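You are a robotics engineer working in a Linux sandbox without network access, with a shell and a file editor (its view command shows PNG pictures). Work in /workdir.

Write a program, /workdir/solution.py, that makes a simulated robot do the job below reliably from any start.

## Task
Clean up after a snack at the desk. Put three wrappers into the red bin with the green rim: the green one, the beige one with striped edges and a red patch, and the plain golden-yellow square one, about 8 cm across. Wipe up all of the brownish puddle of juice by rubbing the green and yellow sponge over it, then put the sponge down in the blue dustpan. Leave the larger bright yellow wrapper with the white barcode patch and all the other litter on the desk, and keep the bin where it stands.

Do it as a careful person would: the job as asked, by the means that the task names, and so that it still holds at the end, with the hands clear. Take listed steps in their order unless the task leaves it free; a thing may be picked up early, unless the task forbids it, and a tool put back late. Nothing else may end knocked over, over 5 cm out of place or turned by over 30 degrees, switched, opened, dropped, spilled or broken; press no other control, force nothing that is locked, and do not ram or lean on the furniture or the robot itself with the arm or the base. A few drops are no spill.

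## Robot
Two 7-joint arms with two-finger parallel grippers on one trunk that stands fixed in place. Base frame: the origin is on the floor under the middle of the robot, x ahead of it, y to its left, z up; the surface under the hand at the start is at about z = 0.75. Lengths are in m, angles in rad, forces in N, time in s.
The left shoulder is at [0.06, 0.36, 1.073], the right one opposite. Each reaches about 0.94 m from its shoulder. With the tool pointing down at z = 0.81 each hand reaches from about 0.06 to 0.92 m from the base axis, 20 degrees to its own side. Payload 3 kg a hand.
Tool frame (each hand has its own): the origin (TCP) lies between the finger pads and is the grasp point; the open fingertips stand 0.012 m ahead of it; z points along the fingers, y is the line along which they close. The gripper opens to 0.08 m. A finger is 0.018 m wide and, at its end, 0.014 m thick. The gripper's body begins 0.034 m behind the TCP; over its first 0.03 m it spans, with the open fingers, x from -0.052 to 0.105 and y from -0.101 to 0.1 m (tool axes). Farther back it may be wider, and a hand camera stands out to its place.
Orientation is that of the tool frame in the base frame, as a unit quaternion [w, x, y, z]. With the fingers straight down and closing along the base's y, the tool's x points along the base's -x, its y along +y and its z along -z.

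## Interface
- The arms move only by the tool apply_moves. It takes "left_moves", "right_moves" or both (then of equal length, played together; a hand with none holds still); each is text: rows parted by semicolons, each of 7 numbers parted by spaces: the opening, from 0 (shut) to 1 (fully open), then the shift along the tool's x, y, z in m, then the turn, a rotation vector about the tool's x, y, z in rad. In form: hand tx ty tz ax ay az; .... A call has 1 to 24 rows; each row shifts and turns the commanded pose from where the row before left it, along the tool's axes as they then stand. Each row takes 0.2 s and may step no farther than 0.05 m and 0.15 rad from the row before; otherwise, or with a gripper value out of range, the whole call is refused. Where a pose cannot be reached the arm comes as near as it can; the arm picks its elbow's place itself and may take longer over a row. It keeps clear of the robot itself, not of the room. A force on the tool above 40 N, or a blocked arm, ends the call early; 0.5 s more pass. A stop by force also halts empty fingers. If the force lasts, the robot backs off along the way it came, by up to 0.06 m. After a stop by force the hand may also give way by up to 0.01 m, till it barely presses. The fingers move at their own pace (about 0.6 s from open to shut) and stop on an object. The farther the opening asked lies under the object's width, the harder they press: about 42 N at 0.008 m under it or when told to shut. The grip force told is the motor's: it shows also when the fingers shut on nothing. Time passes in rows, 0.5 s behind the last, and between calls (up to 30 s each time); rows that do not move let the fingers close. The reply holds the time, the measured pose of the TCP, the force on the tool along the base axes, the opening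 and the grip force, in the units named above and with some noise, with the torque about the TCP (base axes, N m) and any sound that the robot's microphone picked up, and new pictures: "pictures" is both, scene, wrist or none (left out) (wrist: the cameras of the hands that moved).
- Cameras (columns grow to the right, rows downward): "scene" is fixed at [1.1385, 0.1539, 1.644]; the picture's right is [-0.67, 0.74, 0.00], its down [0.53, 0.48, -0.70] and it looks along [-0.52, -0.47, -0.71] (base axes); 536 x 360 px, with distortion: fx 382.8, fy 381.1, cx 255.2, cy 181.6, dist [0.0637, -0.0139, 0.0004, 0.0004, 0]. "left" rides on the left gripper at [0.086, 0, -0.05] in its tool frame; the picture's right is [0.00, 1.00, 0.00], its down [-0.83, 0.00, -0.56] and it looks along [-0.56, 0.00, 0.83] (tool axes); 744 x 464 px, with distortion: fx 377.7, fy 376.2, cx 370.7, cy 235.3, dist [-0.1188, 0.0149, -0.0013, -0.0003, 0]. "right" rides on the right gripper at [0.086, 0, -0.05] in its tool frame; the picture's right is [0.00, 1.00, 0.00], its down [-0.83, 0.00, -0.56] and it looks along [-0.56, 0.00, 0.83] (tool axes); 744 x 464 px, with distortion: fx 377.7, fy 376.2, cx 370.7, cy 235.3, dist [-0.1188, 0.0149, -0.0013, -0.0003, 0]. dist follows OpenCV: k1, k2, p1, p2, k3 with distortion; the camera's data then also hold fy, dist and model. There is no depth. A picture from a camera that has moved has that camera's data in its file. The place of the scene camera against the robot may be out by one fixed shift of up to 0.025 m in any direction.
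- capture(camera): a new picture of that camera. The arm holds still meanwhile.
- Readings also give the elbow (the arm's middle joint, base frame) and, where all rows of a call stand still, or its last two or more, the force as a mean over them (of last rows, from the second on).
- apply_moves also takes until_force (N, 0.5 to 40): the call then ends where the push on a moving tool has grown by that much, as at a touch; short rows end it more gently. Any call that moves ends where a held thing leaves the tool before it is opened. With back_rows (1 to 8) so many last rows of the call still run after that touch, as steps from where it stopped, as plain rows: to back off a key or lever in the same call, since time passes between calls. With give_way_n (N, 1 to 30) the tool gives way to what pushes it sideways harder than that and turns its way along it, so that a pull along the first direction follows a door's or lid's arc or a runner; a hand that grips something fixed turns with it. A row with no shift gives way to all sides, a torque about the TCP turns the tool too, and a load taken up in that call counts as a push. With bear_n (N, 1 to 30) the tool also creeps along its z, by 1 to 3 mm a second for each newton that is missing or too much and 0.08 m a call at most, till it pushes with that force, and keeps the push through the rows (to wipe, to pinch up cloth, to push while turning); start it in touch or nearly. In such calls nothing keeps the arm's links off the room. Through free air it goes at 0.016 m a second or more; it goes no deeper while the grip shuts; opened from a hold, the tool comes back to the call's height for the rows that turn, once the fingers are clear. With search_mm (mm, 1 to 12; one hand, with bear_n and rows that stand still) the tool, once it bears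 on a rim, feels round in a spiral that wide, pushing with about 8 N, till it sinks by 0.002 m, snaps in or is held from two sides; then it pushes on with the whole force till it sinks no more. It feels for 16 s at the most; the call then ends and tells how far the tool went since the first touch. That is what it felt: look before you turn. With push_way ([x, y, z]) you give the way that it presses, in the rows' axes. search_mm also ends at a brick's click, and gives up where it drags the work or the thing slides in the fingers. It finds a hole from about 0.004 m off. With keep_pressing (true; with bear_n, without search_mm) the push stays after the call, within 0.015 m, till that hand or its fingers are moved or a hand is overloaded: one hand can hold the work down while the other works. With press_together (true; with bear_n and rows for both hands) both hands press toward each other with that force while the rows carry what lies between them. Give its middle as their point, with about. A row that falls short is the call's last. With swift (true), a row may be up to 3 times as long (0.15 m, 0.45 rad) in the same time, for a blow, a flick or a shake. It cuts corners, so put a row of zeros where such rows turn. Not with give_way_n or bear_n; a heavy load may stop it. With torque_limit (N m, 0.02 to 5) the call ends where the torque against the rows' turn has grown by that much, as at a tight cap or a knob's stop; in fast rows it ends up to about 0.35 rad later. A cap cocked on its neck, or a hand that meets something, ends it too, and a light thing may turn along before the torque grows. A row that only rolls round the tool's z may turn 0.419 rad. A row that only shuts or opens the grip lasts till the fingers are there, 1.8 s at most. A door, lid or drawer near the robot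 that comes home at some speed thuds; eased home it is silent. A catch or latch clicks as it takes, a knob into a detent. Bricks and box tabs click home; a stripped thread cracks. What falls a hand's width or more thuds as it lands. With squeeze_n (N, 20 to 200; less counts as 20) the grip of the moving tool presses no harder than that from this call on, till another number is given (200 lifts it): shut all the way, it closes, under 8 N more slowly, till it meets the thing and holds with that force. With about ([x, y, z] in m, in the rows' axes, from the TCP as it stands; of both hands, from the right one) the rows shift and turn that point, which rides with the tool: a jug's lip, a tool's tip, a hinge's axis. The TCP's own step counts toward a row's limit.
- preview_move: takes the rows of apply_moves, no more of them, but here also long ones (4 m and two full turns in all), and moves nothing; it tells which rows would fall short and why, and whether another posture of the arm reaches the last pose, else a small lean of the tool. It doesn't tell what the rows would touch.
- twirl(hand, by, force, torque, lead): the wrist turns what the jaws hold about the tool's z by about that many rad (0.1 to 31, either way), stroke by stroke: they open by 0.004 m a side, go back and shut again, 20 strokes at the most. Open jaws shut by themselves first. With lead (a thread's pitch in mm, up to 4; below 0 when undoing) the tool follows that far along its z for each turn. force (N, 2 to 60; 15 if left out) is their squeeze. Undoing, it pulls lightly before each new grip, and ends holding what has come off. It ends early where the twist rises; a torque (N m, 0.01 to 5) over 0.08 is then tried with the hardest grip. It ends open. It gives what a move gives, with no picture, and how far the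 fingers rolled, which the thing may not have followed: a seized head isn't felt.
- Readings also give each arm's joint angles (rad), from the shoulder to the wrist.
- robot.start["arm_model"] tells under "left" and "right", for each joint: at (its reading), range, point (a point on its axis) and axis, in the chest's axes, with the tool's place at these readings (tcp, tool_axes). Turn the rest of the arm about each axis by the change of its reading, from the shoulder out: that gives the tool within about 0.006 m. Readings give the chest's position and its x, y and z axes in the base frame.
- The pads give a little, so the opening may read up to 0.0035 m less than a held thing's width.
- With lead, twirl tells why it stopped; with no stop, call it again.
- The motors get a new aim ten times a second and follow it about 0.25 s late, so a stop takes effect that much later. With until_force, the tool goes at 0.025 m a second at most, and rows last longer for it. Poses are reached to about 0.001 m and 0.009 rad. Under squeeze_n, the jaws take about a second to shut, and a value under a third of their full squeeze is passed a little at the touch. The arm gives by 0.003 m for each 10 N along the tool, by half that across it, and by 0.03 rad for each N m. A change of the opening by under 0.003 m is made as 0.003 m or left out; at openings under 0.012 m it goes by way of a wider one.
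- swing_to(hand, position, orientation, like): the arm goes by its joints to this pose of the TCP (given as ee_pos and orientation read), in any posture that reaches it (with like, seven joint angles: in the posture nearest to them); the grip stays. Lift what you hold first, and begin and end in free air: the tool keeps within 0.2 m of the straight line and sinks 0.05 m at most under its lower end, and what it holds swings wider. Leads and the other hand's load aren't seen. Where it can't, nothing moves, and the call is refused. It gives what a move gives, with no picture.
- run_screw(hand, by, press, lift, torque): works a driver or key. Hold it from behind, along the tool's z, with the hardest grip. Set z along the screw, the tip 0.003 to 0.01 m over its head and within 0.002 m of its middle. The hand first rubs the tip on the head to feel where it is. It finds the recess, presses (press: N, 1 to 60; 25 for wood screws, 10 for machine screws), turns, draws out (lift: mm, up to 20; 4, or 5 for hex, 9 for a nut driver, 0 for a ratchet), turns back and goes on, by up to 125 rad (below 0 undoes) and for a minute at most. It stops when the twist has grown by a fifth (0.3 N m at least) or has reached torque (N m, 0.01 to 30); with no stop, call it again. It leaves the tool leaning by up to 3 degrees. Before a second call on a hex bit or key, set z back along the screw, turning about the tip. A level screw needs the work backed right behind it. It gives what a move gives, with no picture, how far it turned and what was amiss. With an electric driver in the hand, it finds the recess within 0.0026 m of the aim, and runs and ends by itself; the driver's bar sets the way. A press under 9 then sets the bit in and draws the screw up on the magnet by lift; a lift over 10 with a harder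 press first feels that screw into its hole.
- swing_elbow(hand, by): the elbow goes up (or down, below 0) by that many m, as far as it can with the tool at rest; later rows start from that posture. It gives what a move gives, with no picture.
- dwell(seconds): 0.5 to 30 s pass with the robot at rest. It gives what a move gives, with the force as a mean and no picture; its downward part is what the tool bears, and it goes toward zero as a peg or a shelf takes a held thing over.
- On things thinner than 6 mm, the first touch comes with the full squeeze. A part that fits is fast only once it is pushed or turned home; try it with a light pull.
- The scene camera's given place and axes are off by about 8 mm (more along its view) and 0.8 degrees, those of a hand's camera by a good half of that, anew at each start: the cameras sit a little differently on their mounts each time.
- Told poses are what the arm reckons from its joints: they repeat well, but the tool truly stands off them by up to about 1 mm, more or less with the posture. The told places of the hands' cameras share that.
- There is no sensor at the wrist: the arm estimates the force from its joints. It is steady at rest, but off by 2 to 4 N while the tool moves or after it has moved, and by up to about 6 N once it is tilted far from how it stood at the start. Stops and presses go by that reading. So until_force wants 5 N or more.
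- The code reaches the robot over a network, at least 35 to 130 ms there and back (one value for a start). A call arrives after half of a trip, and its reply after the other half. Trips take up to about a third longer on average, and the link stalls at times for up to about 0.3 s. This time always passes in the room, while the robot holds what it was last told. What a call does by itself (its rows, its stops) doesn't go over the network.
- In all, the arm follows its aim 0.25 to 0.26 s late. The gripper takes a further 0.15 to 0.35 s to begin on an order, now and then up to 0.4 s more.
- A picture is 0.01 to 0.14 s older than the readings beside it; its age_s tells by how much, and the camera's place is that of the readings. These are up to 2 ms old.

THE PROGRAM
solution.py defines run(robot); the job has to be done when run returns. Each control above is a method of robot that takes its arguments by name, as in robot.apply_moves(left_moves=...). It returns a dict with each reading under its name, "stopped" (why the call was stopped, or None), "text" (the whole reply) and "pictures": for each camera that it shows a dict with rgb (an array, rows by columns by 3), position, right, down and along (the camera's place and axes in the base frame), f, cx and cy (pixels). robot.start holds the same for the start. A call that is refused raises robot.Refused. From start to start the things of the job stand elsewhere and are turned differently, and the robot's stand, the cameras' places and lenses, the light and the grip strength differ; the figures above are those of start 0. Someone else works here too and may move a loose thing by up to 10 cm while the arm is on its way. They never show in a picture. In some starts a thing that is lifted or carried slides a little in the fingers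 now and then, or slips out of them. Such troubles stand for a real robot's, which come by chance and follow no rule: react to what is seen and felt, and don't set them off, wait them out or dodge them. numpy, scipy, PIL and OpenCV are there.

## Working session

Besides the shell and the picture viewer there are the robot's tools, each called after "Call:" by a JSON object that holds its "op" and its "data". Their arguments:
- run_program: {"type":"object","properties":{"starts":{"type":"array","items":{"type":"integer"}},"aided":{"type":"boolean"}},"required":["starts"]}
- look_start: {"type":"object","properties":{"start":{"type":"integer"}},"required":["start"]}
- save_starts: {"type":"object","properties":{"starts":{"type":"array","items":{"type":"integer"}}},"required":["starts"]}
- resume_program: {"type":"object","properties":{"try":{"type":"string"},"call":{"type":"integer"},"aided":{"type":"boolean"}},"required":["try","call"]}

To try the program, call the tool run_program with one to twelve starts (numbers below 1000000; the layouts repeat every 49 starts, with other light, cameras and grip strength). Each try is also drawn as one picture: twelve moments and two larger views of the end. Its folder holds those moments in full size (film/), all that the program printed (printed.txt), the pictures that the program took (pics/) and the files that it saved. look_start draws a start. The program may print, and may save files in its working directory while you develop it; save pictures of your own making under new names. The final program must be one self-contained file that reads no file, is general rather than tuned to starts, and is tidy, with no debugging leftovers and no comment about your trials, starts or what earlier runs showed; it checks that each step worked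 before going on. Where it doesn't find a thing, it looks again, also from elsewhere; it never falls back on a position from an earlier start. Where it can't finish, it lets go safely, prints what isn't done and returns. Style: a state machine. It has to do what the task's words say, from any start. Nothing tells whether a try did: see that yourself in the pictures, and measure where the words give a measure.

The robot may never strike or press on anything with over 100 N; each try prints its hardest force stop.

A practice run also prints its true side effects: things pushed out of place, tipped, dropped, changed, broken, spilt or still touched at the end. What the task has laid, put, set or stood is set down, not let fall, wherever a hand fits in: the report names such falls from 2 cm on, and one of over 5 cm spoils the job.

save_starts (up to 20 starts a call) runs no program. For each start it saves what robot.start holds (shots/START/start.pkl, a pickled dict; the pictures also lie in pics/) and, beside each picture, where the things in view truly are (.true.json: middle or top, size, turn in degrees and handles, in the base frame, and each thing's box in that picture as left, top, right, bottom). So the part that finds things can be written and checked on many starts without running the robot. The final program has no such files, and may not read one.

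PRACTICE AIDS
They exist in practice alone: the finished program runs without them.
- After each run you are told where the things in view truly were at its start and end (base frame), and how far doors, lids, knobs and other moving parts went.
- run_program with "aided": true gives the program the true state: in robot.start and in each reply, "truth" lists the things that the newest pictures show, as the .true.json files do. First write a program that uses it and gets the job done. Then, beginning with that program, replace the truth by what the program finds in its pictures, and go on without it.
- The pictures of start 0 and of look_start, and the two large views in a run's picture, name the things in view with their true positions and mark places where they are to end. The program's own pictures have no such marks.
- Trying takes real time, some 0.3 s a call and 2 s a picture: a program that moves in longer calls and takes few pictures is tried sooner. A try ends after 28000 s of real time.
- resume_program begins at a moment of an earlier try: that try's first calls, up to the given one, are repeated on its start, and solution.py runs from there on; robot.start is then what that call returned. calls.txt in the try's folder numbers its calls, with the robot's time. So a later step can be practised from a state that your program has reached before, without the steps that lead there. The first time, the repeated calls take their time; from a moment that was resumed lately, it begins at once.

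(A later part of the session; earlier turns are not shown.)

```bash
cd /workdir/dev; cat p3_kin.py p4_plan.py
```

```text
# --------------------------------------------------------------------------------- kinematics

@dataclass
class Postures:
    """A batch of joint angles, with where they put the joints and the tool."""
    angles: np.ndarray
    joints: np.ndarray
    axes: np.ndarray
    position: np.ndarray
    rotation: np.ndarray


class Kinematics:
    LEAST_ELBOW_BEND = 0.62
    JOINT_MARGIN = 0.06

    def __init__(self, start, side):
        model = start["arm_model"][side]
        chest, frame = np.array(start["chest position"]), np.array(start["chest axes"])
        self.rest = np.array(model["at"])
        self.low, self.high = np.array(model["range"]).T
        self.low, self.high = self.low + self.JOINT_MARGIN, self.high - self.JOINT_MARGIN
        self.low[3] = self.LEAST_ELBOW_BEND
        self.points = chest + np.array(model["point"]) @ frame
        self.axes = np.array(model["axis"]) @ frame
        self.axes /= np.linalg.norm(self.axes, axis=1, keepdims=True)
        self.tcp = chest + np.array(model["tcp"]) @ frame
        self.tool = (np.array(model["tool_axes"]) @ frame).T
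        self.shoulder = self.points[0]
        self.sense = np.sign(self.axes[0, 2])

    def yaw_at(self, position, roll):
        """About the yaw that the hand has at this place with its last joint at `roll`."""
        return bearing(position - self.shoulder) - self.sense * roll

    def forward(self, angles):
        angles = np.atleast_2d(angles)
        rotation, shift = np.tile(np.eye(3), (len(angles), 1, 1)), np.zeros((len(angles), 3))
        joints, axes = [], []
        for point, axis, angle in zip(self.points, self.axes, (angles - self.rest).T):
            joints.append(rotation @ point + shift)
            axes.append(rotation @ axis)
            rotation = rotation @ turned(angle[:, None] * axis)
            shift = joints[-1] - rotation @ point
        return Postures(angles, np.stack(joints, 1), np.stack(axes, 1),
                        rotation @ self.tcp + shift, rotation @ self.tool)

    def solve(self, pose):
        """Elbow-up postures for a batch of poses, and by how much each falls short."""
        position, rotation = pose[:, :3], tool_axes(pose)
        aim = bearing(wrist_of(pose) - self.shoulder)
        far = np.clip((level_distance(position, self.shoulder) - 0.35) / 0.45, 0, 1)
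        angles = np.stack([self.sense * aim, 0.9 * far, 0 * far, 2.6 - 1.5 * far, 0 * far,
                           0.5 + 0.5 * far, self.sense * (aim - pose[:, 3])], axis=1)
        for _ in range(12):
            now = self.forward(np.clip(angles, self.low, self.high))
            twist = Rotation.from_matrix(rotation @ now.rotation.transpose(0, 2, 1)).as_rotvec()
            error = np.hstack([position - now.position, 0.3 * twist])
            columns = np.concatenate([np.cross(now.axes, now.position[:, None] - now.joints),
                                      0.3 * now.axes], axis=2)
            for _ in range(2):
                normal = columns.transpose(0, 2, 1) @ columns + 1e-4 * np.eye(6)
                step = (columns @ np.linalg.solve(normal, error[..., None]))[..., 0]
                stuck = (((now.angles <= self.low) & (step < 0))
                         | ((now.angles >= self.high) & (step > 0)))
                columns = columns * ~stuck[..., None]
            angles = now.angles + step / np.maximum(1, np.abs(step).max(axis=1)[:, None] / 0.35)
        return now, np.linalg.norm(error, axis=1)


def wrist_of(pose):
    return pose[:, :3] - WRIST_BEHIND_TCP * tool_axes(pose)[:, :, 2]


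def hand_boxes(opening):
    """The fingers, then the hand, its camera and the wrist, as boxes in the tool frame."""
    tips, knuckles = opening / 2 + 0.014, opening / 2 + 0.028
    return np.array([
        [[-0.009, -tips, -0.012], [0.009, tips, FINGERTIP]],
        [[-0.010, -knuckles, -0.034], [0.010, knuckles, -0.012]],
        [[-0.021, -0.104, -0.060], [0.021, 0.104, -0.034]],
        [[-0.030, -0.104, -0.125], [0.030, 0.104, -0.060]],
        [[-0.056, -0.018, -0.092], [-0.020, 0.018, -0.046]],
        [[0.020, -0.016, -0.100], [0.110, 0.016, -0.049]],
        [[-0.042, 0.000, -0.160], [0.042, 0.100, -0.100]],
        [[-0.046, -0.046, -0.290], [0.046, 0.046, -0.100]]])


@dataclass
class Load:
    """What a hand holds, as a box in the tool frame that may be dented by `give`."""
    name: str
    centre: np.ndarray
    axes: np.ndarray
    half: np.ndarray
    give: float

    def outline(self):
        half = self.half + 0.006 - self.give
        return self.centre + corners(-half, half) @ self.axes.T

    def clearance(self, pose, points):
        rotation = tool_axes(pose)
        return box_clearance(pose[:, :3] + rotation @ self.centre, rotation @ self.axes,
                             [[-self.half, self.half]], points)


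def near(points, places, margin):
    inside = (points > places.min(axis=0) - margin) & (points < places.max(axis=0) + margin)
    return points[inside.all(axis=1)].astype(np.float32)


def box_clearance(position, rotation, boxes, points):
    """For each frame, the least distance from its boxes to the points, negative inside a box."""
    least = np.full(len(position), 1.0)
    boxes = np.asarray(boxes, np.float32)
    for at in range(0, len(position), 40):
        part = slice(at, at + 40)
        outline = np.einsum("nij,kj->nki", rotation[part], corners(boxes[:, 0].min(axis=0),
                                                                   boxes[:, 1].max(axis=0)))
        close = near(points, (position[part, None] + outline).reshape(-1, 3), 0.06)
        offsets = (close - position[part, None].astype(np.float32)).transpose(0, 2, 1)
        local = rotation[part].transpose(0, 2, 1).astype(np.float32) @ offsets
        for low, high in boxes[..., None]:
            gap = np.maximum(low - local, local - high)
            outside = np.square(np.maximum(gap, 0)).sum(axis=1).min(axis=1, initial=1.0)
            inside = gap.max(axis=1).min(axis=1, initial=0.0)
            least[part] = np.minimum(least[part], np.sqrt(outside) + inside)
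    return least


def segment_clearance(start, end, points):
    """For each segment, its least distance to the points."""
    points = near(points, np.vstack([start, end]), 0.12)
    direction = end - start
    squared = (direction * direction).sum(axis=1, keepdims=True)
    reach = direction @ points.T - (direction * start).sum(axis=1, keepdims=True)
    share = np.clip(reach / squared, 0, 1)
    squares = distance.cdist(start, points, "sqeuclidean") - share * (2 * reach - share * squared)
    return np.sqrt(np.maximum(squares.min(axis=1, initial=1.0), 0))


def hand_clearance(pose, opening, points):
    """For each pose, the least distance from the hand to the points and its body to the desk."""
    boxes, rotation = hand_boxes(opening), tool_axes(pose)
    heights = (rotation[:, None, None, 2] * boxes[2:]).min(axis=2).sum(axis=2).min(axis=1)
    return np.minimum(box_clearance(pose[:, :3], rotation, boxes, points),
                      pose[:, 2] + heights - DESK)


def link_clearance(postures, points):
    """For each posture, the least distance from the forearm and the wrist to the points."""
    elbow, wrist, side = postures.joints[:, 3], postures.joints[:, 5], postures.axes[:, 5]
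    column = postures.position - WRIST_BEHIND_TCP * postures.rotation[:, :, 2]
    capsules = [(wrist, column, 0.058), (wrist, wrist + 0.085 * side, 0.050),
                (wrist, elbow, 0.055), (wrist + 0.085 * side, elbow + 0.02 * side, 0.045)]
    return np.min([segment_clearance(start, end, points) - radius
                   for start, end, radius in capsules], axis=0)


# ----------------------------------------------------------------------------------- planning

UNFIT = 100.0
LEAST_CLEARANCE = 0.003
PASSING_CLEARANCE = 0.010
HOP = 0.025
SPONGE_GRIP_DEPTH = 0.006


class Trouble(Exception):
    """A step did not work out."""


class OutOfReach(Trouble):
    """The arm has no clear pose or way to where it should go."""


@dataclass
class Plan:
    pose: np.ndarray
    cost: float
    values: dict


def placed(points, thing):
    """Points of a thing's own frame in the base frame; heights stay as they are."""
    return points @ turned(UP * thing.yaw).T + at_height(thing.centre, 0.0)


def surface_points(name, thing):
    """Points on the outside of a thing that the arms have to keep off."""
    if name == "bin":
        wall = [(0.073 + 0.13 * h, DESK + h) for h in np.arange(0.02, 0.17, 0.024)]
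        rim = [(BIN_RIM, BIN_TOP - 0.026), (BIN_RIM - 0.002, BIN_TOP - 0.007),
               (BIN_RIM - 0.012, BIN_TOP), (BIN_MOUTH, BIN_TOP - 0.007)]
        return np.vstack([ring(thing.centre, radius, z) for radius, z in wall + rim])
    if name == "tumbler":
        wall = [(0.06, z) for z in np.arange(DESK + 0.04, CAP_HEIGHT + 0.01, 0.028)]
        return np.vstack([ring(thing.centre, radius, z, 0.02)
                          for radius, z in wall + [(0.035, CAP_HEIGHT + 0.04)]])
    if name == "rail":
        profile = [(0, -0.07), (0, -0.035), *np.linspace((0, 0), (0.12, 0.22), 7)]
        bars = [chain((x, -0.6, z), (x, 0.6, z), spacing=0.02) for x, z in profile]
        return placed(np.vstack(bars) + RAIL_TOP * UP, thing)
    if name == "dustpan":
        (x, y), walls = PAN_HALF, []
        for top in (DESK + PAN_WALL, DESK + PAN_WALL / 2):
            walls.append(chain((-x, -y, DESK), (x - 0.028, -y, top), (x, -y, top), (x, y, top),
                               (x - 0.028, y, top), (-x, y, DESK)))
        top = DESK + PAN_WALL - 0.003
        handle = [chain((x, side, top), (x + PAN_HANDLE, side, top)) for side in (-0.008, 0.008)]
        return placed(np.vstack(walls + handle), thing)
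    if name == "sponge":
        x, y, top = thing.half * [1, 1, 2] + DESK * UP
        return placed(chain((x, y, top), (-x, y, top), (-x, -y, top), (x, -y, top), (x, y, top)),
                      thing)
    if name == "large wrapper":
        edge = CHART[thing.mask & ~shrunk(thing.mask, CELL)][::4]
        return np.column_stack([edge, np.full(len(edge), DESK + 0.012)])
    return np.zeros((0, 3))


def obstacles(scene, but=None):
    return np.vstack([np.zeros((0, 3))] + [surface_points(name, thing)
                                           for name, thing in scene.things.items() if name != but])


def crowding(clearance, margin):
    """The cost of coming nearer to something than the margin."""
    return 3 * np.maximum(1 - clearance / margin, 0) ** 2


def unfit(excess):
    """A prohibitive cost wherever a bound is exceeded, sloping back towards that bound."""
    return np.where(excess > 0, UNFIT * (1 + 10 * excess), 0)


def covers(mask, places):
    cells = np.round((places[..., :2] - CHART_ORIGIN) / CELL).astype(int)
    cells = np.clip(cells, 0, np.array(mask.shape) - 1)
    return mask[cells[..., 0], cells[..., 1]]


def strain(arm, postures, shortfall):
    """The cost of joints near their limits and of poses out of reach."""
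    slack = np.minimum(postures.angles - arm.kinematics.low, arm.kinematics.high - postures.angles)
    return 0.2 * crowding(slack, 0.3).sum(axis=1) + unfit(shortfall - 0.0015)


@dataclass
class Berth:
    """The room that a hand wants from the points, also when it is `hop` higher."""
    points: np.ndarray
    margin: float
    opening: float = FULL_OPENING
    load: Load = None
    hop: float = 0.0

    def clearance(self, pose, postures=None):
        least = hand_clearance(pose, self.opening, self.points)
        if self.hop:
            above = hand_clearance(raised(pose, self.hop), self.opening, self.points)
            least = np.minimum(least, above)
        if self.load is not None:
            least = np.minimum(least, self.load.clearance(pose, self.points) + self.load.give)
        if postures is not None:
            least = np.minimum(least, link_clearance(postures, self.points))
        return least


def travelling(arm, scene, margin):
    """The berth of a hand as it is now, with whatever it holds."""
    return Berth(obstacles(scene, but=arm.load and arm.load.name), margin, arm.opening, arm.load)


def best_pose(arm, place, describe, berth, **ranges):
    """Searches the hand's yaw and the named ranges for the cheapest clear pose in reach.

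    `describe(yaw, **values)` gives the poses and what they cost for the purpose at hand.
    """
    low, high = np.array([(arm.kinematics.low[6], arm.kinematics.high[6]), *ranges.values()]).T
    scale = (high - low) * np.r_[0.4, np.ones(len(ranges))]
    tried = RANDOM.uniform(low, high, (1500, len(low)))
    tried[::2, 1:] = (tried[::2, 1:] + (low + high)[1:]) / 3
    for spread in (0.12, 0.07, 0.04, 0.02, 0.0):
        values = dict(zip(ranges, tried[:, 1:].T))
        pose, cost = describe(arm.kinematics.yaw_at(place, tried[:, 0]), **values)
        postures, shortfall = arm.kinematics.solve(pose)
        clearance = berth.clearance(pose, postures)
        cost = (cost + crowding(clearance, berth.margin) + unfit(LEAST_CLEARANCE - clearance)
                + strain(arm, postures, shortfall) + 0.12 * np.abs(pose[:, 3] - arm.pose[3]))
        elite = np.argsort(cost)[:20]
        offspring = np.tile(tried[elite], (15, 1))
        offspring += RANDOM.normal(0, spread, offspring.shape) * scale
        tried = np.clip(np.vstack([tried[elite], offspring]), low, high)
    best = elite[0]
    return Plan(pose[best], cost[best], {name: value[best] for name, value in values.items()})


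def spans(start, end):
    """How far apart two poses are, with turns counted by how far they swing the hand's body."""
    return np.linalg.norm((end - start) * [1, 1, 1, 0.11, 0.2, 0.2], axis=-1)


def detours(start, goal):
    """Poses beside and above the straight way."""
    offsets = [-0.12, -0.05, 0, 0.05, 0.12]
    share, turn, x, y, rise = combinations([0, 0.5, 1], [0, 1], offsets, offsets,
                                           [0.0, 0.06, 0.09, 0.16, 0.28])
    turn = np.where(share == 0.5, turn, share)
    vias = start + np.column_stack([share] * 3 + [turn] * 3) * (goal - start)
    top = max(start[2], goal[2])
    vias[:, :2] += np.column_stack([x, y])
    vias[:, 2] = np.where(rise > 0, top + rise - 0.06, vias[:, 2])
    vias = vias[(vias[:, 2] < max(1.2, top) + 0.001) & (vias[:, 2] > min(start[2], goal[2]) - 0.001)]
    return np.unique(vias, axis=0)


def route(arm, goal, berth):
    """The poses to pass on the way to the goal: straight there, or by one point aside or above."""
    start, ends = arm.pose, np.array([arm.pose, goal])
    postures, end_shortfall = arm.kinematics.solve(ends)
    end_clearance = berth.clearance(ends, postures)

    def judge(vias, samples, with_links):
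        """The cost of each way, and by how much it comes nearer to things than it need."""
        share = np.linspace(0, 1, samples)[:, None]
        pose = np.concatenate([start + share * (vias[:, None] - start),
                               goal + share * (vias[:, None] - goal)], axis=1).reshape(-1, 6)
        postures = None
        shortfall = np.linalg.norm(wrist_of(pose) - arm.kinematics.shoulder, axis=1) - WRIST_RANGE
        if with_links:
            postures, shortfall = arm.kinematics.solve(pose)
        clearance = berth.clearance(pose, postures)
        # Near a tight end the way may be as tight as that end.
        eased = np.min(end_clearance - 0.002
                       + 0.12 * np.maximum(spans(pose[:, None], ends) - 0.02, 0), axis=1)
        faults = (unfit(np.minimum(eased, PASSING_CLEARANCE) - clearance)
                  + unfit(shortfall - max(0.003, end_shortfall[0] + 0.001)))
        crowded = crowding(clearance, berth.margin).reshape(len(vias), 2, samples)
        lengths = np.stack([spans(start, vias), spans(vias, goal)], axis=1)
        climb = np.maximum(vias[:, 2] - ends[:, 2].max(), 0) * (berth.load is not None)
        cost = ((lengths * (1 + 3 * crowded.mean(axis=2))).sum(axis=1) + 3 * climb
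                + 0.2 * crowded.max(axis=(1, 2)) + faults.reshape(len(vias), -1).max(axis=1))
        return cost, np.max(np.minimum(eased, berth.margin) - clearance)

    cost, encroachment = judge(ends.mean(axis=0)[None], 24, True)
    if cost[0] < UNFIT and encroachment <= 0:
        return [goal]
    vias = detours(start, goal)
    for batch in np.split(np.argsort(judge(vias, 7, False)[0]), [25, 75, 150])[:3]:
        cost, _ = judge(vias[batch], 24, True)
        if cost.min() < UNFIT:
            return [vias[batch[cost.argmin()]], goal]
    raise OutOfReach("there is no clear way for the arm")


def plan_look(arm, scene, target, reach, slant=CAMERA_SLANT, tilt=0.0, swerve=0.0):
    """A pose that shows the target `slant` off the fingers' line, `tilt` off the vertical."""
    berth = travelling(arm, scene, 0.05)
    tall = berth.points[berth.points[:, 2] > target[2] + 0.07]

    def describe(yaw, ahead, aside, further):
        pose = poses(target, yaw, ahead, aside)
        sight = np.array([-np.sin(slant), 0, np.cos(slant)])
        pose = carrying(pose, CAMERA_PLACE + sight * (reach * further)[:, None], target)
        eye = pose[:, :3] + tool_axes(pose) @ CAMERA_PLACE
        off = np.arccos(np.clip((eye[:, 2] - target[2]) / (reach * further), -1, 1))
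        facing = yaw - bearing(target - arm.kinematics.shoulder) - swerve
        hidden = crowding(segment_clearance(eye, target + 0 * eye, tall), 0.06)
        return pose, (2 * (off - tilt) ** 2 + aside ** 2 + 0.5 * facing ** 2
                      + 4 * (further - 1) ** 2 + hidden)

    return best_pose(arm, target, describe, berth,
                     ahead=(-0.5, 0.6), aside=(-0.4, 0.4), further=(0.8, 1.3))


def plan_hover(arm, scene, pose):
    """A pose a hand's width over this one."""
    def describe(yaw, x, y, z):
        hover = pose + np.column_stack([x, y, z, np.zeros((len(x), 3))])
        return hover, (x ** 2 + y ** 2 + (z - 0.11) ** 2) / 0.06 ** 2

    return best_pose(arm, pose[:3], describe, travelling(arm, scene, 0.03),
                     x=(-0.07, 0.07), y=(-0.07, 0.07), z=(0.08, 0.14))


def plan_pinch(arm, scene, wrapper):
    """Both fingertips on the desk, on either side of the wrapper or on top of it."""
    inner = shrunk(wrapper.mask, 0.012)
    footing = scene.bare | grown(wrapper.mask, 0.016)

    def describe(yaw, lean, ahead, aside):
        spot = at_height(wrapper.centre, DESK + 0.002) + along(yaw, ahead, aside)
        tips = spot + along(yaw, 0.0, np.array([[-0.06], [-0.045], [0.045], [0.06]]))
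        pose = carrying(poses(spot, yaw, lean), [0, 0, FINGERTIP],
                        spot + 0.008 * np.abs(lean)[:, None] * UP)
        return pose, ((lean / 0.35) ** 2 + (ahead / 0.022) ** 2 + (aside / 0.014) ** 2
                      + 0.4 * (~covers(footing, tips)).sum(axis=0) + 5 * ~covers(inner, spot))

    return best_pose(arm, wrapper.centre, describe, Berth(obstacles(scene), 0.025, hop=HOP),
                     lean=(-0.52, 0.52), ahead=(-0.04, 0.04), aside=(-0.03, 0.03))


def plan_drop(arm, scene, held_at):
    """The fingers in the bin's mouth, as low as the hand's body allows."""
    mouth = scene.things["bin"].centre

    def describe(yaw, ahead, aside, x, y, z):
        place = mouth + np.column_stack([x, y, z])
        pose = carrying(poses(mouth, yaw, ahead, aside), held_at, place)
        return pose, ((ahead ** 2 + aside ** 2) / 0.6 ** 2 + (x ** 2 + y ** 2) / 0.018 ** 2
                      + 25 * (pose[:, 2] - mouth[2] + 0.02))

    return best_pose(arm, mouth, describe, Berth(obstacles(scene), 0.018),
                     ahead=(-0.9, 0.9), aside=(-0.4, 0.4), x=(-0.03, 0.03), y=(-0.03, 0.03),
                     z=(-0.046, 0.04))


@dataclass
class SpongeGrip:
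    """The hand leans by `lean` over the level sponge, whose middle is `offset` ahead of the TCP."""
    half: np.ndarray
    lean: float
    offset: float

    def pose(self, place, yaw, tilt=0.0, roll=0.0):
        """The hand's pose when the sponge rests on the level of `place`, its middle over it."""
        height = (2 * self.half[2] - SPONGE_GRIP_DEPTH + self.half[0] * np.abs(tilt)
                  - self.offset * tilt + self.half[1] * np.abs(roll) + 0 * yaw)
        return poses(place - along(yaw, self.offset) + UP * height[..., None], yaw,
                     self.lean + tilt, roll)

    def awkwardness(self):
        return (self.lean / 0.4) ** 2 + (self.offset / 0.022) ** 2

    def load(self):
        axes = tool_axes(poses(UP, 0.0, self.lean)).T
        centre = axes @ [self.offset, 0, SPONGE_GRIP_DEPTH - self.half[2]]
        return Load("sponge", centre, axes, self.half, give=0.0)


GRIP_LEANS = np.linspace(-0.48, 0.48, 7)
GRIP_OFFSETS = (-0.026, 0.026)


def plan_sponge_grip(arm, scene, sponge, stows):
    """The fingers across the sponge's width; `stows` tell how each of the leans suits the pan."""
    stow_costs = [min(stow.cost, 20) for stow in stows]
    stow_offsets = [stow.values["offset"] for stow in stows]

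    def describe(yaw, lean, offset, roll):
        skew = wrapped(yaw - sponge.yaw, np.pi)
        grip = SpongeGrip(sponge.half, lean, offset)
        position = grip.pose(at_height(sponge.centre, DESK), yaw - skew)[:, :3]
        shift = offset - np.interp(lean, GRIP_LEANS, stow_offsets)
        return poses(position, yaw, lean, roll), (
            np.interp(lean, GRIP_LEANS, stow_costs) - min(stow_costs) + (shift / 0.015) ** 2
            + (skew / 0.2) ** 2 + (roll / 0.15) ** 2 + unfit(np.abs(skew) - 0.36))

    berth = Berth(obstacles(scene, but="sponge"), 0.02, hop=HOP)
    return best_pose(arm, sponge.centre, describe, berth,
                     lean=GRIP_LEANS[[0, -1]], offset=GRIP_OFFSETS, roll=(-0.25, 0.25))


def pan_overhang(pan, centre, yaw, half):
    """How far a box with this middle and yaw reaches past the dustpan's walls or its lip."""
    inside = np.abs((centre - pan.centre) @ turned(UP * pan.yaw))[..., :2]
    cosine, sine = np.abs(np.cos(yaw - pan.yaw)), np.abs(np.sin(yaw - pan.yaw))
    extent = np.stack([half[0] * cosine + half[1] * sine, half[0] * sine + half[1] * cosine], -1)
    return (inside + extent - PAN_HALF).max(axis=-1)


def plan_stow(arm, scene, half, lean, offsets):
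    """The sponge on the dustpan's floor, gripped at this lean and within this range of offsets."""
    pan = scene.things["dustpan"]
    berth = Berth(obstacles(scene, but="sponge"), 0.012, 2 * half[1] + 0.012, hop=HOP)
    overhead = berth.points[berth.points[:, 2] > DESK + PAN_WALL + 0.002]

    def describe(yaw, x, y, tilt, roll, offset):
        held = SpongeGrip(half, lean, offset)
        place = placed(np.column_stack([x, y, 0 * x + DESK + PAN_FLOOR]), pan)
        overhang = pan_overhang(pan, place, yaw, half)
        shaft = box_clearance(place, turned(UP * yaw[:, None]),
                              [[-half, half + 0.1 * UP]], overhead)
        return held.pose(place, yaw, tilt, roll), (
            held.awkwardness() + (x ** 2 + y ** 2) / 0.035 ** 2 + (tilt / 0.15) ** 2
            + (roll / 0.12) ** 2 + crowding(-overhang, 0.016) + unfit(overhang + 0.002)
            + 0.2 * crowding(shaft, 0.012))

    return best_pose(arm, pan.centre, describe, berth, x=(-0.036, 0.036), y=(-0.05, 0.05),
                     tilt=(-0.25, 0.25), roll=(-0.15, 0.15), offset=offsets)


def wiping_radii(stain, yaw, half):
    """The radii of the oval on which the sponge's middle has to go to cover all of a stain."""
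    cells = CHART[stain.mask][::5] - stain.centre[:2].astype(np.float32)
    extent = np.stack([np.abs(heading(yaw + turn)[..., :2] @ cells.T).max(axis=-1)
                       for turn in (0, np.pi / 2)], axis=-1)
    return np.maximum(extent + 0.022 - half[:2], 0.018)


def plan_wipe(arm, scene, stain, grip):
    """The sponge on the middle of the stain, turned so that its rounds keep off other things."""
    points = obstacles(scene, but="sponge")
    middle = at_height(stain.centre, DESK)

    def describe(yaw):
        radii = wiping_radii(stain, yaw, grip.half)
        swept = np.min([grip.load().clearance(
            grip.pose(middle + along(yaw, *(radii * heading(angle)[:2]).T), yaw), points)
            for angle in np.arange(8) * np.pi / 4], axis=0)
        return grip.pose(middle, yaw), crowding(swept, 0.04) + 20 * radii.max(axis=1)

    return best_pose(arm, middle, describe, Berth(points, 0.05, arm.opening))


def plan_set_aside(arm, scene, taker, grip):
    """The load on bare desk, where the arm that is to take it next reaches well."""
    room = ndimage.distance_transform_edt(scene.bare_now()) * CELL
    berth = Berth(obstacles(scene, but=arm.load.name), 0.05, hop=HOP)
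    here, shoulder = arm.pose[:3], taker.kinematics.shoulder

    def describe(yaw, x, y):
        spot = at_height(here, DESK) + np.column_stack([x, y, 0 * x])
        pose = grip.pose(spot, yaw) if grip else poses(spot + 0.025 * UP, yaw)
        askew = wrapped(yaw - bearing(spot - shoulder), np.pi)
        return pose, (2 * np.hypot(x, y) + crowding(covers(room, spot), 0.07) + askew ** 2
                      + unfit(0.02 - covers(room, spot))
                      + (np.maximum(level_distance(spot, shoulder) - 0.6, 0) / 0.1) ** 2)

    return best_pose(arm, here, describe, berth, x=(-0.45, 0.45), y=(-0.45, 0.45))
```

```bash
cd /workdir/dev; cat p5_arm.py
```

```text
# ------------------------------------------------------------------------------------- motion

MOST_ROWS = 24


class Arm:
    """One arm with its hand: where it is, what it holds, and its moves."""

    def __init__(self, robot, side):
        self.robot, self.side, self.reading = robot, side, robot.start
        self.kinematics = Kinematics(robot.start, side)
        self.opening = FULL_OPENING
        self.load = None
        shoulder = self.kinematics.shoulder
        self.rest = poses([shoulder[0] + 0.32, 1.2 * shoulder[1], DESK + 0.45], 0.0)

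    def read(self, name):
        return np.array(self.reading[f"{self.side}_{name}"], float)

    @property
    def rotation(self):
        return Rotation.from_quat(np.roll(self.read("orientation"), -1)).as_matrix()

    @property
    def pose(self):
        position, fingers = self.read("ee_pos"), self.rotation[:, 2]
        lean = fingers[:2] / np.sinc(np.arccos(min(-fingers[2], 1.0)) / np.pi)
        upright = tool_axes(np.r_[position, 0.0, lean])
        about = self.kinematics.yaw_at(position, self.read("joint angles")[6])
        yaw = about + wrapped(np.arctan2(upright[:, 0] @ self.rotation[:, 1],
                                         upright[:, 1] @ self.rotation[:, 1]) - about)
        return np.r_[position, yaw, lean]

    def holds(self):
        """Whether something keeps the fingers from closing as far as they were told."""
        if self.opening > 0:
            return self.read("grasp_force") > 1.5
        return self.read("gripper_width") > 0.0003

    def play(self, path, **options):
        """Runs one row for each pose of the path; returns why it was stopped, if it was."""
        position, rotation, rows = self.read("ee_pos"), self.rotation, []
        for pose, axes in zip(path, tool_axes(np.asarray(path))):
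            row = [self.opening / FULL_OPENING, *rotation.T @ (pose[:3] - position),
                   *Rotation.from_matrix(rotation.T @ axes).as_rotvec()]
            rows.append(" ".join(f"{value:.5f}" for value in row))
            position, rotation = pose[:3], axes
        moves = {f"{self.side}_moves": "; ".join(rows)}
        self.reading = self.robot.apply_moves(**moves, pictures="none", **options)
        return self.reading["stopped"]

    def steps_to(self, goal, step):
        change = goal - self.pose
        count = max(np.linalg.norm(change[:3]) / step,
                    (abs(change[3]) + np.linalg.norm(change[4:])) / 0.13)
        return np.linspace(self.pose, goal, int(count) + 2)[1:]

    def follow(self, path):
        """Plays a path, and makes sure that nothing was in its way and the load is still there."""
        stopped = self.play(path) or ""
        slipped = "left the tool" in stopped
        # One layer of foil is too thin to show in the opening.
        if self.load is not None and not self.holds() and (slipped or self.opening > 0):
            name, self.load = self.load.name, None
            raise Trouble(f"the {name} slipped out")
        if stopped and not slipped:
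            raise Trouble(f"the arm was stopped: {stopped}")

    def move(self, goal, step):
        """Goes straight to a pose in rows of this length."""
        misses = 0
        while misses < 3:
            path = self.steps_to(goal, step)
            self.follow(path[:MOST_ROWS])
            if spans(self.pose, goal) < 0.006:
                return
            misses += len(path) <= MOST_ROWS or spans(self.pose, path[MOST_ROWS - 1]) > 0.02
        raise Trouble("the arm fell short")

    def hop(self, height):
        self.move(raised(self.pose, height), 0.015)

    def travel(self, goal, berth):
        for pose in route(self, goal, berth):
            tight = berth.clearance(np.linspace(self.pose, pose, 20)).min() < 0.025
            self.move(pose, 0.02 if tight else 0.035)

    def touch_down(self, expected, beyond, force=5):
        """Sinks till it feels resistance, `beyond` the pose at most; returns how far over it."""
        heights = np.r_[np.arange(0.1, 0.004, -0.005), np.arange(0.003, -beyond - 0.001, -0.0015)]
        for _ in range(3):
            path = [raised(expected, h) for h in heights if expected[2] + h < self.pose[2] - 0.0005]
            stopped = path and self.play(path[:MOST_ROWS], until_force=force)
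            if not stopped or self.pose[2] < expected[2] + 0.003:
                break
        return self.pose[2] - expected[2]

    def set_fingers(self, opening, **options):
        self.opening = opening
        for _ in range(3):
            before = self.read("gripper_width")
            stopped = self.play([self.pose] * 2, **options)
            width = self.read("gripper_width")
            if not stopped and min(abs(width - before), abs(width - opening)) < 0.005:
                break

    def let_go(self, opening=FULL_OPENING):
        self.load = None
        self.set_fingers(opening)

    def picture(self):
        return self.robot.capture(camera=self.side)["pictures"][self.side]
```

```bash
cd /workdir/dev; cat p6_job.py
```

```text
# ---------------------------------------------------------------------------------------- job

# The colours by which each wrapper shows in the bin.
WRAPPERS = {"green wrapper": [GREEN], "beige wrapper": [BEIGE, TEAL, PALE],
            "golden wrapper": [YELLOW, BROWN]}
JOBS = {**{name: f"the {name} is not in the bin" for name in WRAPPERS},
        "puddle": "the puddle is not wiped up", "sponge": "the sponge is not in the dustpan"}
# The places to search, as x, y and how far off the vertical to look at them.
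SEARCH_PLACES = [(0.50, -0.10, 0.0), (0.90, 0.00, 0.5), (0.80, -0.55, 0.3),
                 (0.70, 0.25, 0.2), (0.40, -0.50, 0.0), (0.35, 0.15, 0.0)]
SIDES = (0.0, 0.6, -0.6)
SLANT_PAST_WRAPPER = 0.29
SLANT_PAST_SPONGE = 0.21
FIRM_GRIP = 5.5
MOST_SETBACKS = 6


class State(Enum):
    START = auto()
    SURVEY = auto()
    CHOOSE = auto()
    PINCH_WRAPPER = auto()
    DISCARD_WRAPPER = auto()
    CHECK_BIN = auto()
    TAKE_SPONGE = auto()
    WIPE = auto()
    CHECK_PUDDLE = auto()
    STOW_SPONGE = auto()
    CHECK_DUSTPAN = auto()
    SET_ASIDE = auto()
    RECOVER = auto()
    FINISH = auto()
    DONE = auto()


class Cleanup:
    """The state machine. Each state is the method of its name, which returns the next state."""

    def __init__(self, robot):
        self.robot = robot
        self.arms = [Arm(robot, "right"), Arm(robot, "left")]
        self.arm = self.taker = self.arms[1]
        self.scene = Scene()
        self.job, self.done, self.setbacks = None, set(), Counter()
        self.last_places = {}
        self.in_bin, self.in_bin_before = None, {}
        self.grip = self.stain = None

    def run(self):
        state = State.START
        while state is not State.DONE:
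            try:
                state = getattr(self, state.name.lower())()
            except (Trouble, self.robot.Refused) as trouble:
                print(f"{state.name}: {trouble}")
                self.setbacks[self.job] += 1
                state = self.after_trouble(state, trouble)
        for job, complaint in JOBS.items():
            if job not in self.done:
                print(f"Not done: {complaint}.")

    def after_trouble(self, state, trouble):
        if self.setbacks[self.job] > 2 * MOST_SETBACKS:
            return State.DONE if state is State.FINISH else State.FINISH
        stuck = isinstance(trouble, OutOfReach) and self.arm.load is not None
        return State.SET_ASIDE if stuck and state is not State.SET_ASIDE else State.RECOVER

    # Choosing an arm and moving it.

    def other(self, arm):
        return self.arms[arm is self.arms[0]]

    def nearer_arm(self, place):
        return min(self.arms, key=lambda arm: level_distance(place, arm.kinematics.shoulder))

    def best_arm(self, planner, preferred):
        """The preferred arm with its plan, unless the other arm's plan is much better."""
        plan = planner(preferred)
        if plan.cost > 4:
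            alternative = planner(self.other(preferred))
            if alternative.cost + 4 < plan.cost:
                return self.other(preferred), alternative
        return preferred, plan

    def travel(self, pose):
        self.arm.travel(pose, travelling(self.arm, self.scene, 0.03))

    def use(self, arm):
        """Only one arm is out over the desk at a time."""
        if arm is not self.arm:
            self.travel(self.arm.rest)
            self.arm = arm

    def go(self, plan, above=0.0):
        if plan.cost >= UNFIT:
            raise OutOfReach("no pose is both clear and in reach")
        self.travel(raised(plan.pose, above))

    # Looking.

    def look(self):
        arm = self.arm
        width = float(arm.read("gripper_width"))
        return self.scene.take_in(arm.side, arm.picture(), width, arm.load)

    def look_at(self, place, reach, side=0.0, **how):
        """Looks at a place, after each setback from another side."""
        load = self.arm.load
        if load is not None:
            how["slant"] = SLANT_PAST_SPONGE if load.name == "sponge" else SLANT_PAST_WRAPPER
        elif level_distance(place, self.arm.kinematics.shoulder) > 0.95:
            self.use(self.nearer_arm(place))
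        swerve = side + SIDES[self.setbacks[self.job] % len(SIDES)]
        self.go(plan_look(self.arm, self.scene, place, reach, swerve=swerve, **how))
        return self.look()

    def forget(self, name, place=None):
        thing = self.scene.things.pop(name, None)
        if place is not None or thing is not None:
            self.last_places[name] = at_height(thing.centre if place is None else place, DESK)

    def search(self, name):
        """The thing as last seen. If it is not known, looks where it was, then everywhere."""
        views = [(np.array([x, y, DESK]), 0.5, 0.0, tilt) for x, y, tilt in SEARCH_PLACES]
        if name in self.last_places:
            views[:0] = [(self.last_places[name], 0.36, side, 0.0) for side in (0.0, -0.8)]
        for place, reach, side, tilt in views:
            if name not in self.scene.things:
                with suppress(OutOfReach):
                    self.look_at(place, reach, side, tilt=tilt)
        return self.scene.things.get(name)

    def find(self, name):
        if self.search(name) is None:
            raise Trouble(f"the {name} is nowhere to be seen")
        return self.scene.things[name]

    def inspect(self, name, reach):
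        """A fresh, close sighting of a thing."""
        for side in SIDES:
            if name not in self.last_places:
                self.find(name)
            self.forget(name)
            _, seen = self.look_at(self.last_places[name], reach, side)
            if name in seen and seen[name].whole:
                break
        return self.find(name)

    def confirm(self, name, reach):
        """Looks past the load whether a thing still stands where it was seen."""
        for side, more in zip(SIDES, (0.0, 0.08, 0.12)):
            if name in self.look_at(self.find(name).centre, reach + more, side)[1]:
                return
        raise OutOfReach(f"the {name} cannot be seen past the {self.arm.load.name}")

    def strays(self):
        """The wrappers that were thought to be in the bin and have been seen on the desk since."""
        return self.done & WRAPPERS.keys() & self.scene.things.keys()

    def look_into_bin(self):
        view, _ = self.look_at(at_height(self.find("bin").centre, DESK + 0.12), 0.36)
        return bin_contents(view, self.find("bin").centre)

    # Handling.

    def approach(self, name, planner):
        """Hovers over a thing till a last look shows it where it was thought to be."""
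        for _ in range(4):
            thing = self.find(name)
            arm, plan = self.best_arm(lambda arm: planner(arm, thing), self.taker)
            if plan.cost >= UNFIT:
                self.forget(name)
                raise Trouble(f"the {name} is out of reach")
            self.use(arm)
            self.go(plan_hover(arm, self.scene, plan.pose))
            self.forget(name)
            _, seen = self.look()
            if name in seen and level_distance(seen[name].centre, thing.centre) < 0.03:
                plan = planner(arm, seen[name])
                self.go(plan, above=HOP)
                return seen[name], plan
        raise Trouble(f"the {name} does not stay in sight")

    def lift(self, load):
        self.forget(load.name)
        if not self.arm.holds():
            raise Trouble(f"the fingers missed the {load.name}")
        self.arm.load = load
        self.arm.hop(HOP)

    def put_down(self, plan, opening):
        """Lowers the load till it rests, lets go and leaves it."""
        if plan.cost < UNFIT:
            self.go(plan_hover(self.arm, self.scene, plan.pose))
        self.go(plan, above=HOP)
        if self.arm.touch_down(plan.pose, beyond=0.003) > 0.015:
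            raise Trouble(f"the {self.arm.load.name} met something on its way down")
        self.forget(self.arm.load.name, self.arm.pose)
        self.arm.let_go(opening)
        self.arm.hop(HOP + 0.003)
        self.arm.opening = FULL_OPENING

    # The states.

    def start(self):
        """Reads the first pictures and makes room for the right arm."""
        for arm in self.arms:
            self.scene.take_in(arm.side, self.robot.start["pictures"][arm.side], FULL_OPENING)
        self.use(self.arms[0])
        return State.SURVEY

    def survey(self):
        """Looks at the bin and at what stands around and behind it."""
        self.look_at(self.find("bin").centre + 0.15 * heading(0.3), 0.5, tilt=0.7)
        if self.in_bin is None:
            self.in_bin = self.look_into_bin()
        self.search("dustpan")
        return State.CHOOSE

    def choose(self):
        """Takes the first job that is still open."""
        load = self.arm.load
        if self.stain is None and load is None:
            self.done -= self.strays()
        waiting = [job for job in JOBS
                   if job not in self.done and self.setbacks[job] < MOST_SETBACKS]
        if not waiting:
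            return State.FINISH if load is None else State.SET_ASIDE
        self.job = waiting[0]
        if load is None:
            return State.PINCH_WRAPPER if self.job in WRAPPERS else State.TAKE_SPONGE
        if load.name in WRAPPERS:
            return State.DISCARD_WRAPPER if load.name == self.job else State.SET_ASIDE
        return State.WIPE if self.job == "puddle" else State.STOW_SPONGE

    def pinch_wrapper(self):
        """Presses both fingertips on the desk and gathers the wrapper between them."""
        if self.search(self.job) is None:
            return State.CHECK_BIN
        self.taker = self.nearer_arm(self.find("bin").centre)
        wrapper, plan = self.approach(self.job,
                                      lambda arm, thing: plan_pinch(arm, self.scene, thing))
        if self.arm.touch_down(plan.pose, beyond=0.012) > 0.012:
            raise Trouble("the fingers met something on their way down")
        self.arm.set_fingers(0.0, bear_n=4, squeeze_n=20)
        if self.arm.read("gripper_width") > 0.012:
            raise Trouble("the fingers shut on something thick")
        middle = self.arm.rotation.T @ (wrapper.centre - self.arm.pose[:3])
        self.lift(Load(self.job, 0.7 * middle + [0, 0, 0.018], np.eye(3),
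                       np.array([0.05, 0.04, 0.022]), give=0.012))
        return State.DISCARD_WRAPPER

    def discard_wrapper(self):
        """Lets the wrapper go inside the bin's mouth."""
        self.confirm("bin", 0.24)
        plan = plan_drop(self.arm, self.scene, self.arm.load.centre)
        self.go(plan, above=0.08)
        if self.arm.touch_down(plan.pose, beyond=0.0, force=12) > 0.01:
            raise Trouble("the hand met something over the bin")
        self.last_places[self.job] = at_height(plan.pose, DESK)
        self.arm.let_go()
        self.arm.hop(0.06)
        return State.CHECK_BIN

    def check_bin(self):
        """The wrapper is in the bin if its colours show there or more of the floor is covered."""
        contents = self.look_into_bin()
        self.debug = np.round(contents * 1e4, 1).tolist()
        gain = contents - self.in_bin_before.setdefault(self.job, self.in_bin)
        if self.job in self.scene.things:
            raise Trouble(f"the {self.job} lies beside the bin")
        if gain[WRAPPERS[self.job]].sum() < 0.0001 and gain[RED] + gain[UNSEEN] > -0.0006:
            raise Trouble(f"the {self.job} does not show in the bin")
        self.in_bin = contents
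        self.done.add(self.job)
        return State.CHOOSE

    def take_sponge(self):
        """Grips the sponge in a way that will also let it be laid into the dustpan."""
        pan = self.inspect("dustpan", 0.38)
        if self.job == "puddle" and self.stain is None:
            self.inspect("puddle", 0.36)
            if self.strays():
                return State.CHOOSE
        half = self.find("sponge").half
        self.taker = self.nearer_arm(pan.centre)
        stows = [plan_stow(self.taker, self.scene, half, lean, GRIP_OFFSETS) for lean in GRIP_LEANS]
        sponge, plan = self.approach(
            "sponge", lambda arm, thing: plan_sponge_grip(arm, self.scene, thing, stows))
        if self.arm.touch_down(plan.pose, beyond=0.0) > 0.005:
            raise Trouble("the fingers met something on their way down")
        self.arm.set_fingers(1.05 * sponge.half[1], squeeze_n=200)
        self.grip = SpongeGrip(sponge.half, plan.values["lean"], plan.values["offset"])
        self.lift(self.grip.load())
        if self.arm.read("grasp_force") < FIRM_GRIP and self.setbacks[self.job] < 2:
            self.arm.touch_down(plan.pose, beyond=0.0)
            self.arm.let_go()
            raise Trouble("the sponge is badly gripped")
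        return State.CHOOSE

    def wipe(self):
        """Rubs in ovals with the sponge a little squashed, the fingertips clear of the desk."""
        stain = self.stain = self.find("puddle")
        plan = plan_wipe(self.arm, self.scene, stain, self.grip)
        self.go(plan, above=HOP)
        squash = 0.005 if self.setbacks[self.job] else 0.003
        if self.arm.touch_down(plan.pose, beyond=squash, force=12) > 0.012:
            raise Trouble("the sponge met something on its way down")
        yaw, angles = plan.pose[3], np.linspace(0, 4 * np.pi, MOST_ROWS + 1)[1:]
        radii = wiping_radii(stain, yaw, self.grip.half)
        middle = raised(plan.pose, max(self.arm.pose[2] - plan.pose[2] - 0.002, -squash))
        for way in (1, -1, 1, -1):
            path = np.tile(middle, (MOST_ROWS, 1))
            path[:, :3] += along(yaw, radii[0] * np.cos(angles), way * radii[1] * np.sin(angles))
            self.arm.follow(path)
        self.arm.hop(HOP)
        return State.CHECK_PUDDLE

    def check_puddle(self):
        """Whatever film is left where the puddle was becomes the stain to wipe next."""
        stain = self.stain
        film, unseen = np.zeros_like(stain.mask), stain.mask
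        for side in SIDES:
            view, _ = self.look_at(at_height(CHART[unseen].mean(axis=0), DESK), 0.19, side)
            more_film, hidden = juice_left(view, self.scene.desk_chart(view), stain)
            film, unseen = film | more_film, unseen & hidden
            if unseen.sum() < 0.1 * stain.mask.sum():
                break
        else:
            raise Trouble("the puddle's place cannot be seen")
        self.debug = (int(film.sum()), int(unseen.sum()), int(stain.mask.sum()))
        if film.any():
            middle = at_height(CHART[film].mean(axis=0), DESK)
            self.scene.things["puddle"] = Sighting(middle, 0.0, mask=film)
            raise Trouble("some juice is left")
        self.forget("puddle")
        self.done.add("puddle")
        return State.CHOOSE

    def stow_sponge(self):
        """Sets the sponge down on the dustpan's floor."""
        if self.arm is not self.taker:
            return State.SET_ASIDE
        self.confirm("dustpan", 0.3)
        half, lean, offset = self.grip.half, self.grip.lean, self.grip.offset
        self.put_down(plan_stow(self.arm, self.scene, half, lean, (offset, offset)),
                      2 * half[1] + 0.012)
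        return State.CHECK_DUSTPAN

    def check_dustpan(self):
        sponge = self.inspect("sponge", 0.34)
        if pan_overhang(self.find("dustpan"), sponge.centre, sponge.yaw, sponge.half) > 0.012:
            raise Trouble("the sponge is not within the dustpan")
        self.done.add("sponge")
        return State.CHOOSE

    def set_aside(self):
        """Lays the load on bare desk, to be taken anew by the arm that suits the next step."""
        self.setbacks[self.job] += 1
        grip = self.grip if self.arm.load.name == "sponge" else None
        self.put_down(plan_set_aside(self.arm, self.scene, self.taker, grip), FULL_OPENING)
        return State.SURVEY

    def recover(self):
        """Backs off upwards. A hand that has no load, or has lost it, opens and looks about."""
        if self.arm.load is None:
            self.arm.let_go()
        self.arm.hop(0.015)
        return State.SURVEY if self.arm.load is None else State.CHOOSE

    def finish(self):
        """Leaves the hands empty and clear of the desk."""
        if self.arm.load is not None:
            with suppress(Trouble):
                self.set_aside()
            self.arm.let_go()
        self.travel(self.arm.rest)
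        return State.DONE


def run(robot):
    Cleanup(robot).run()
```

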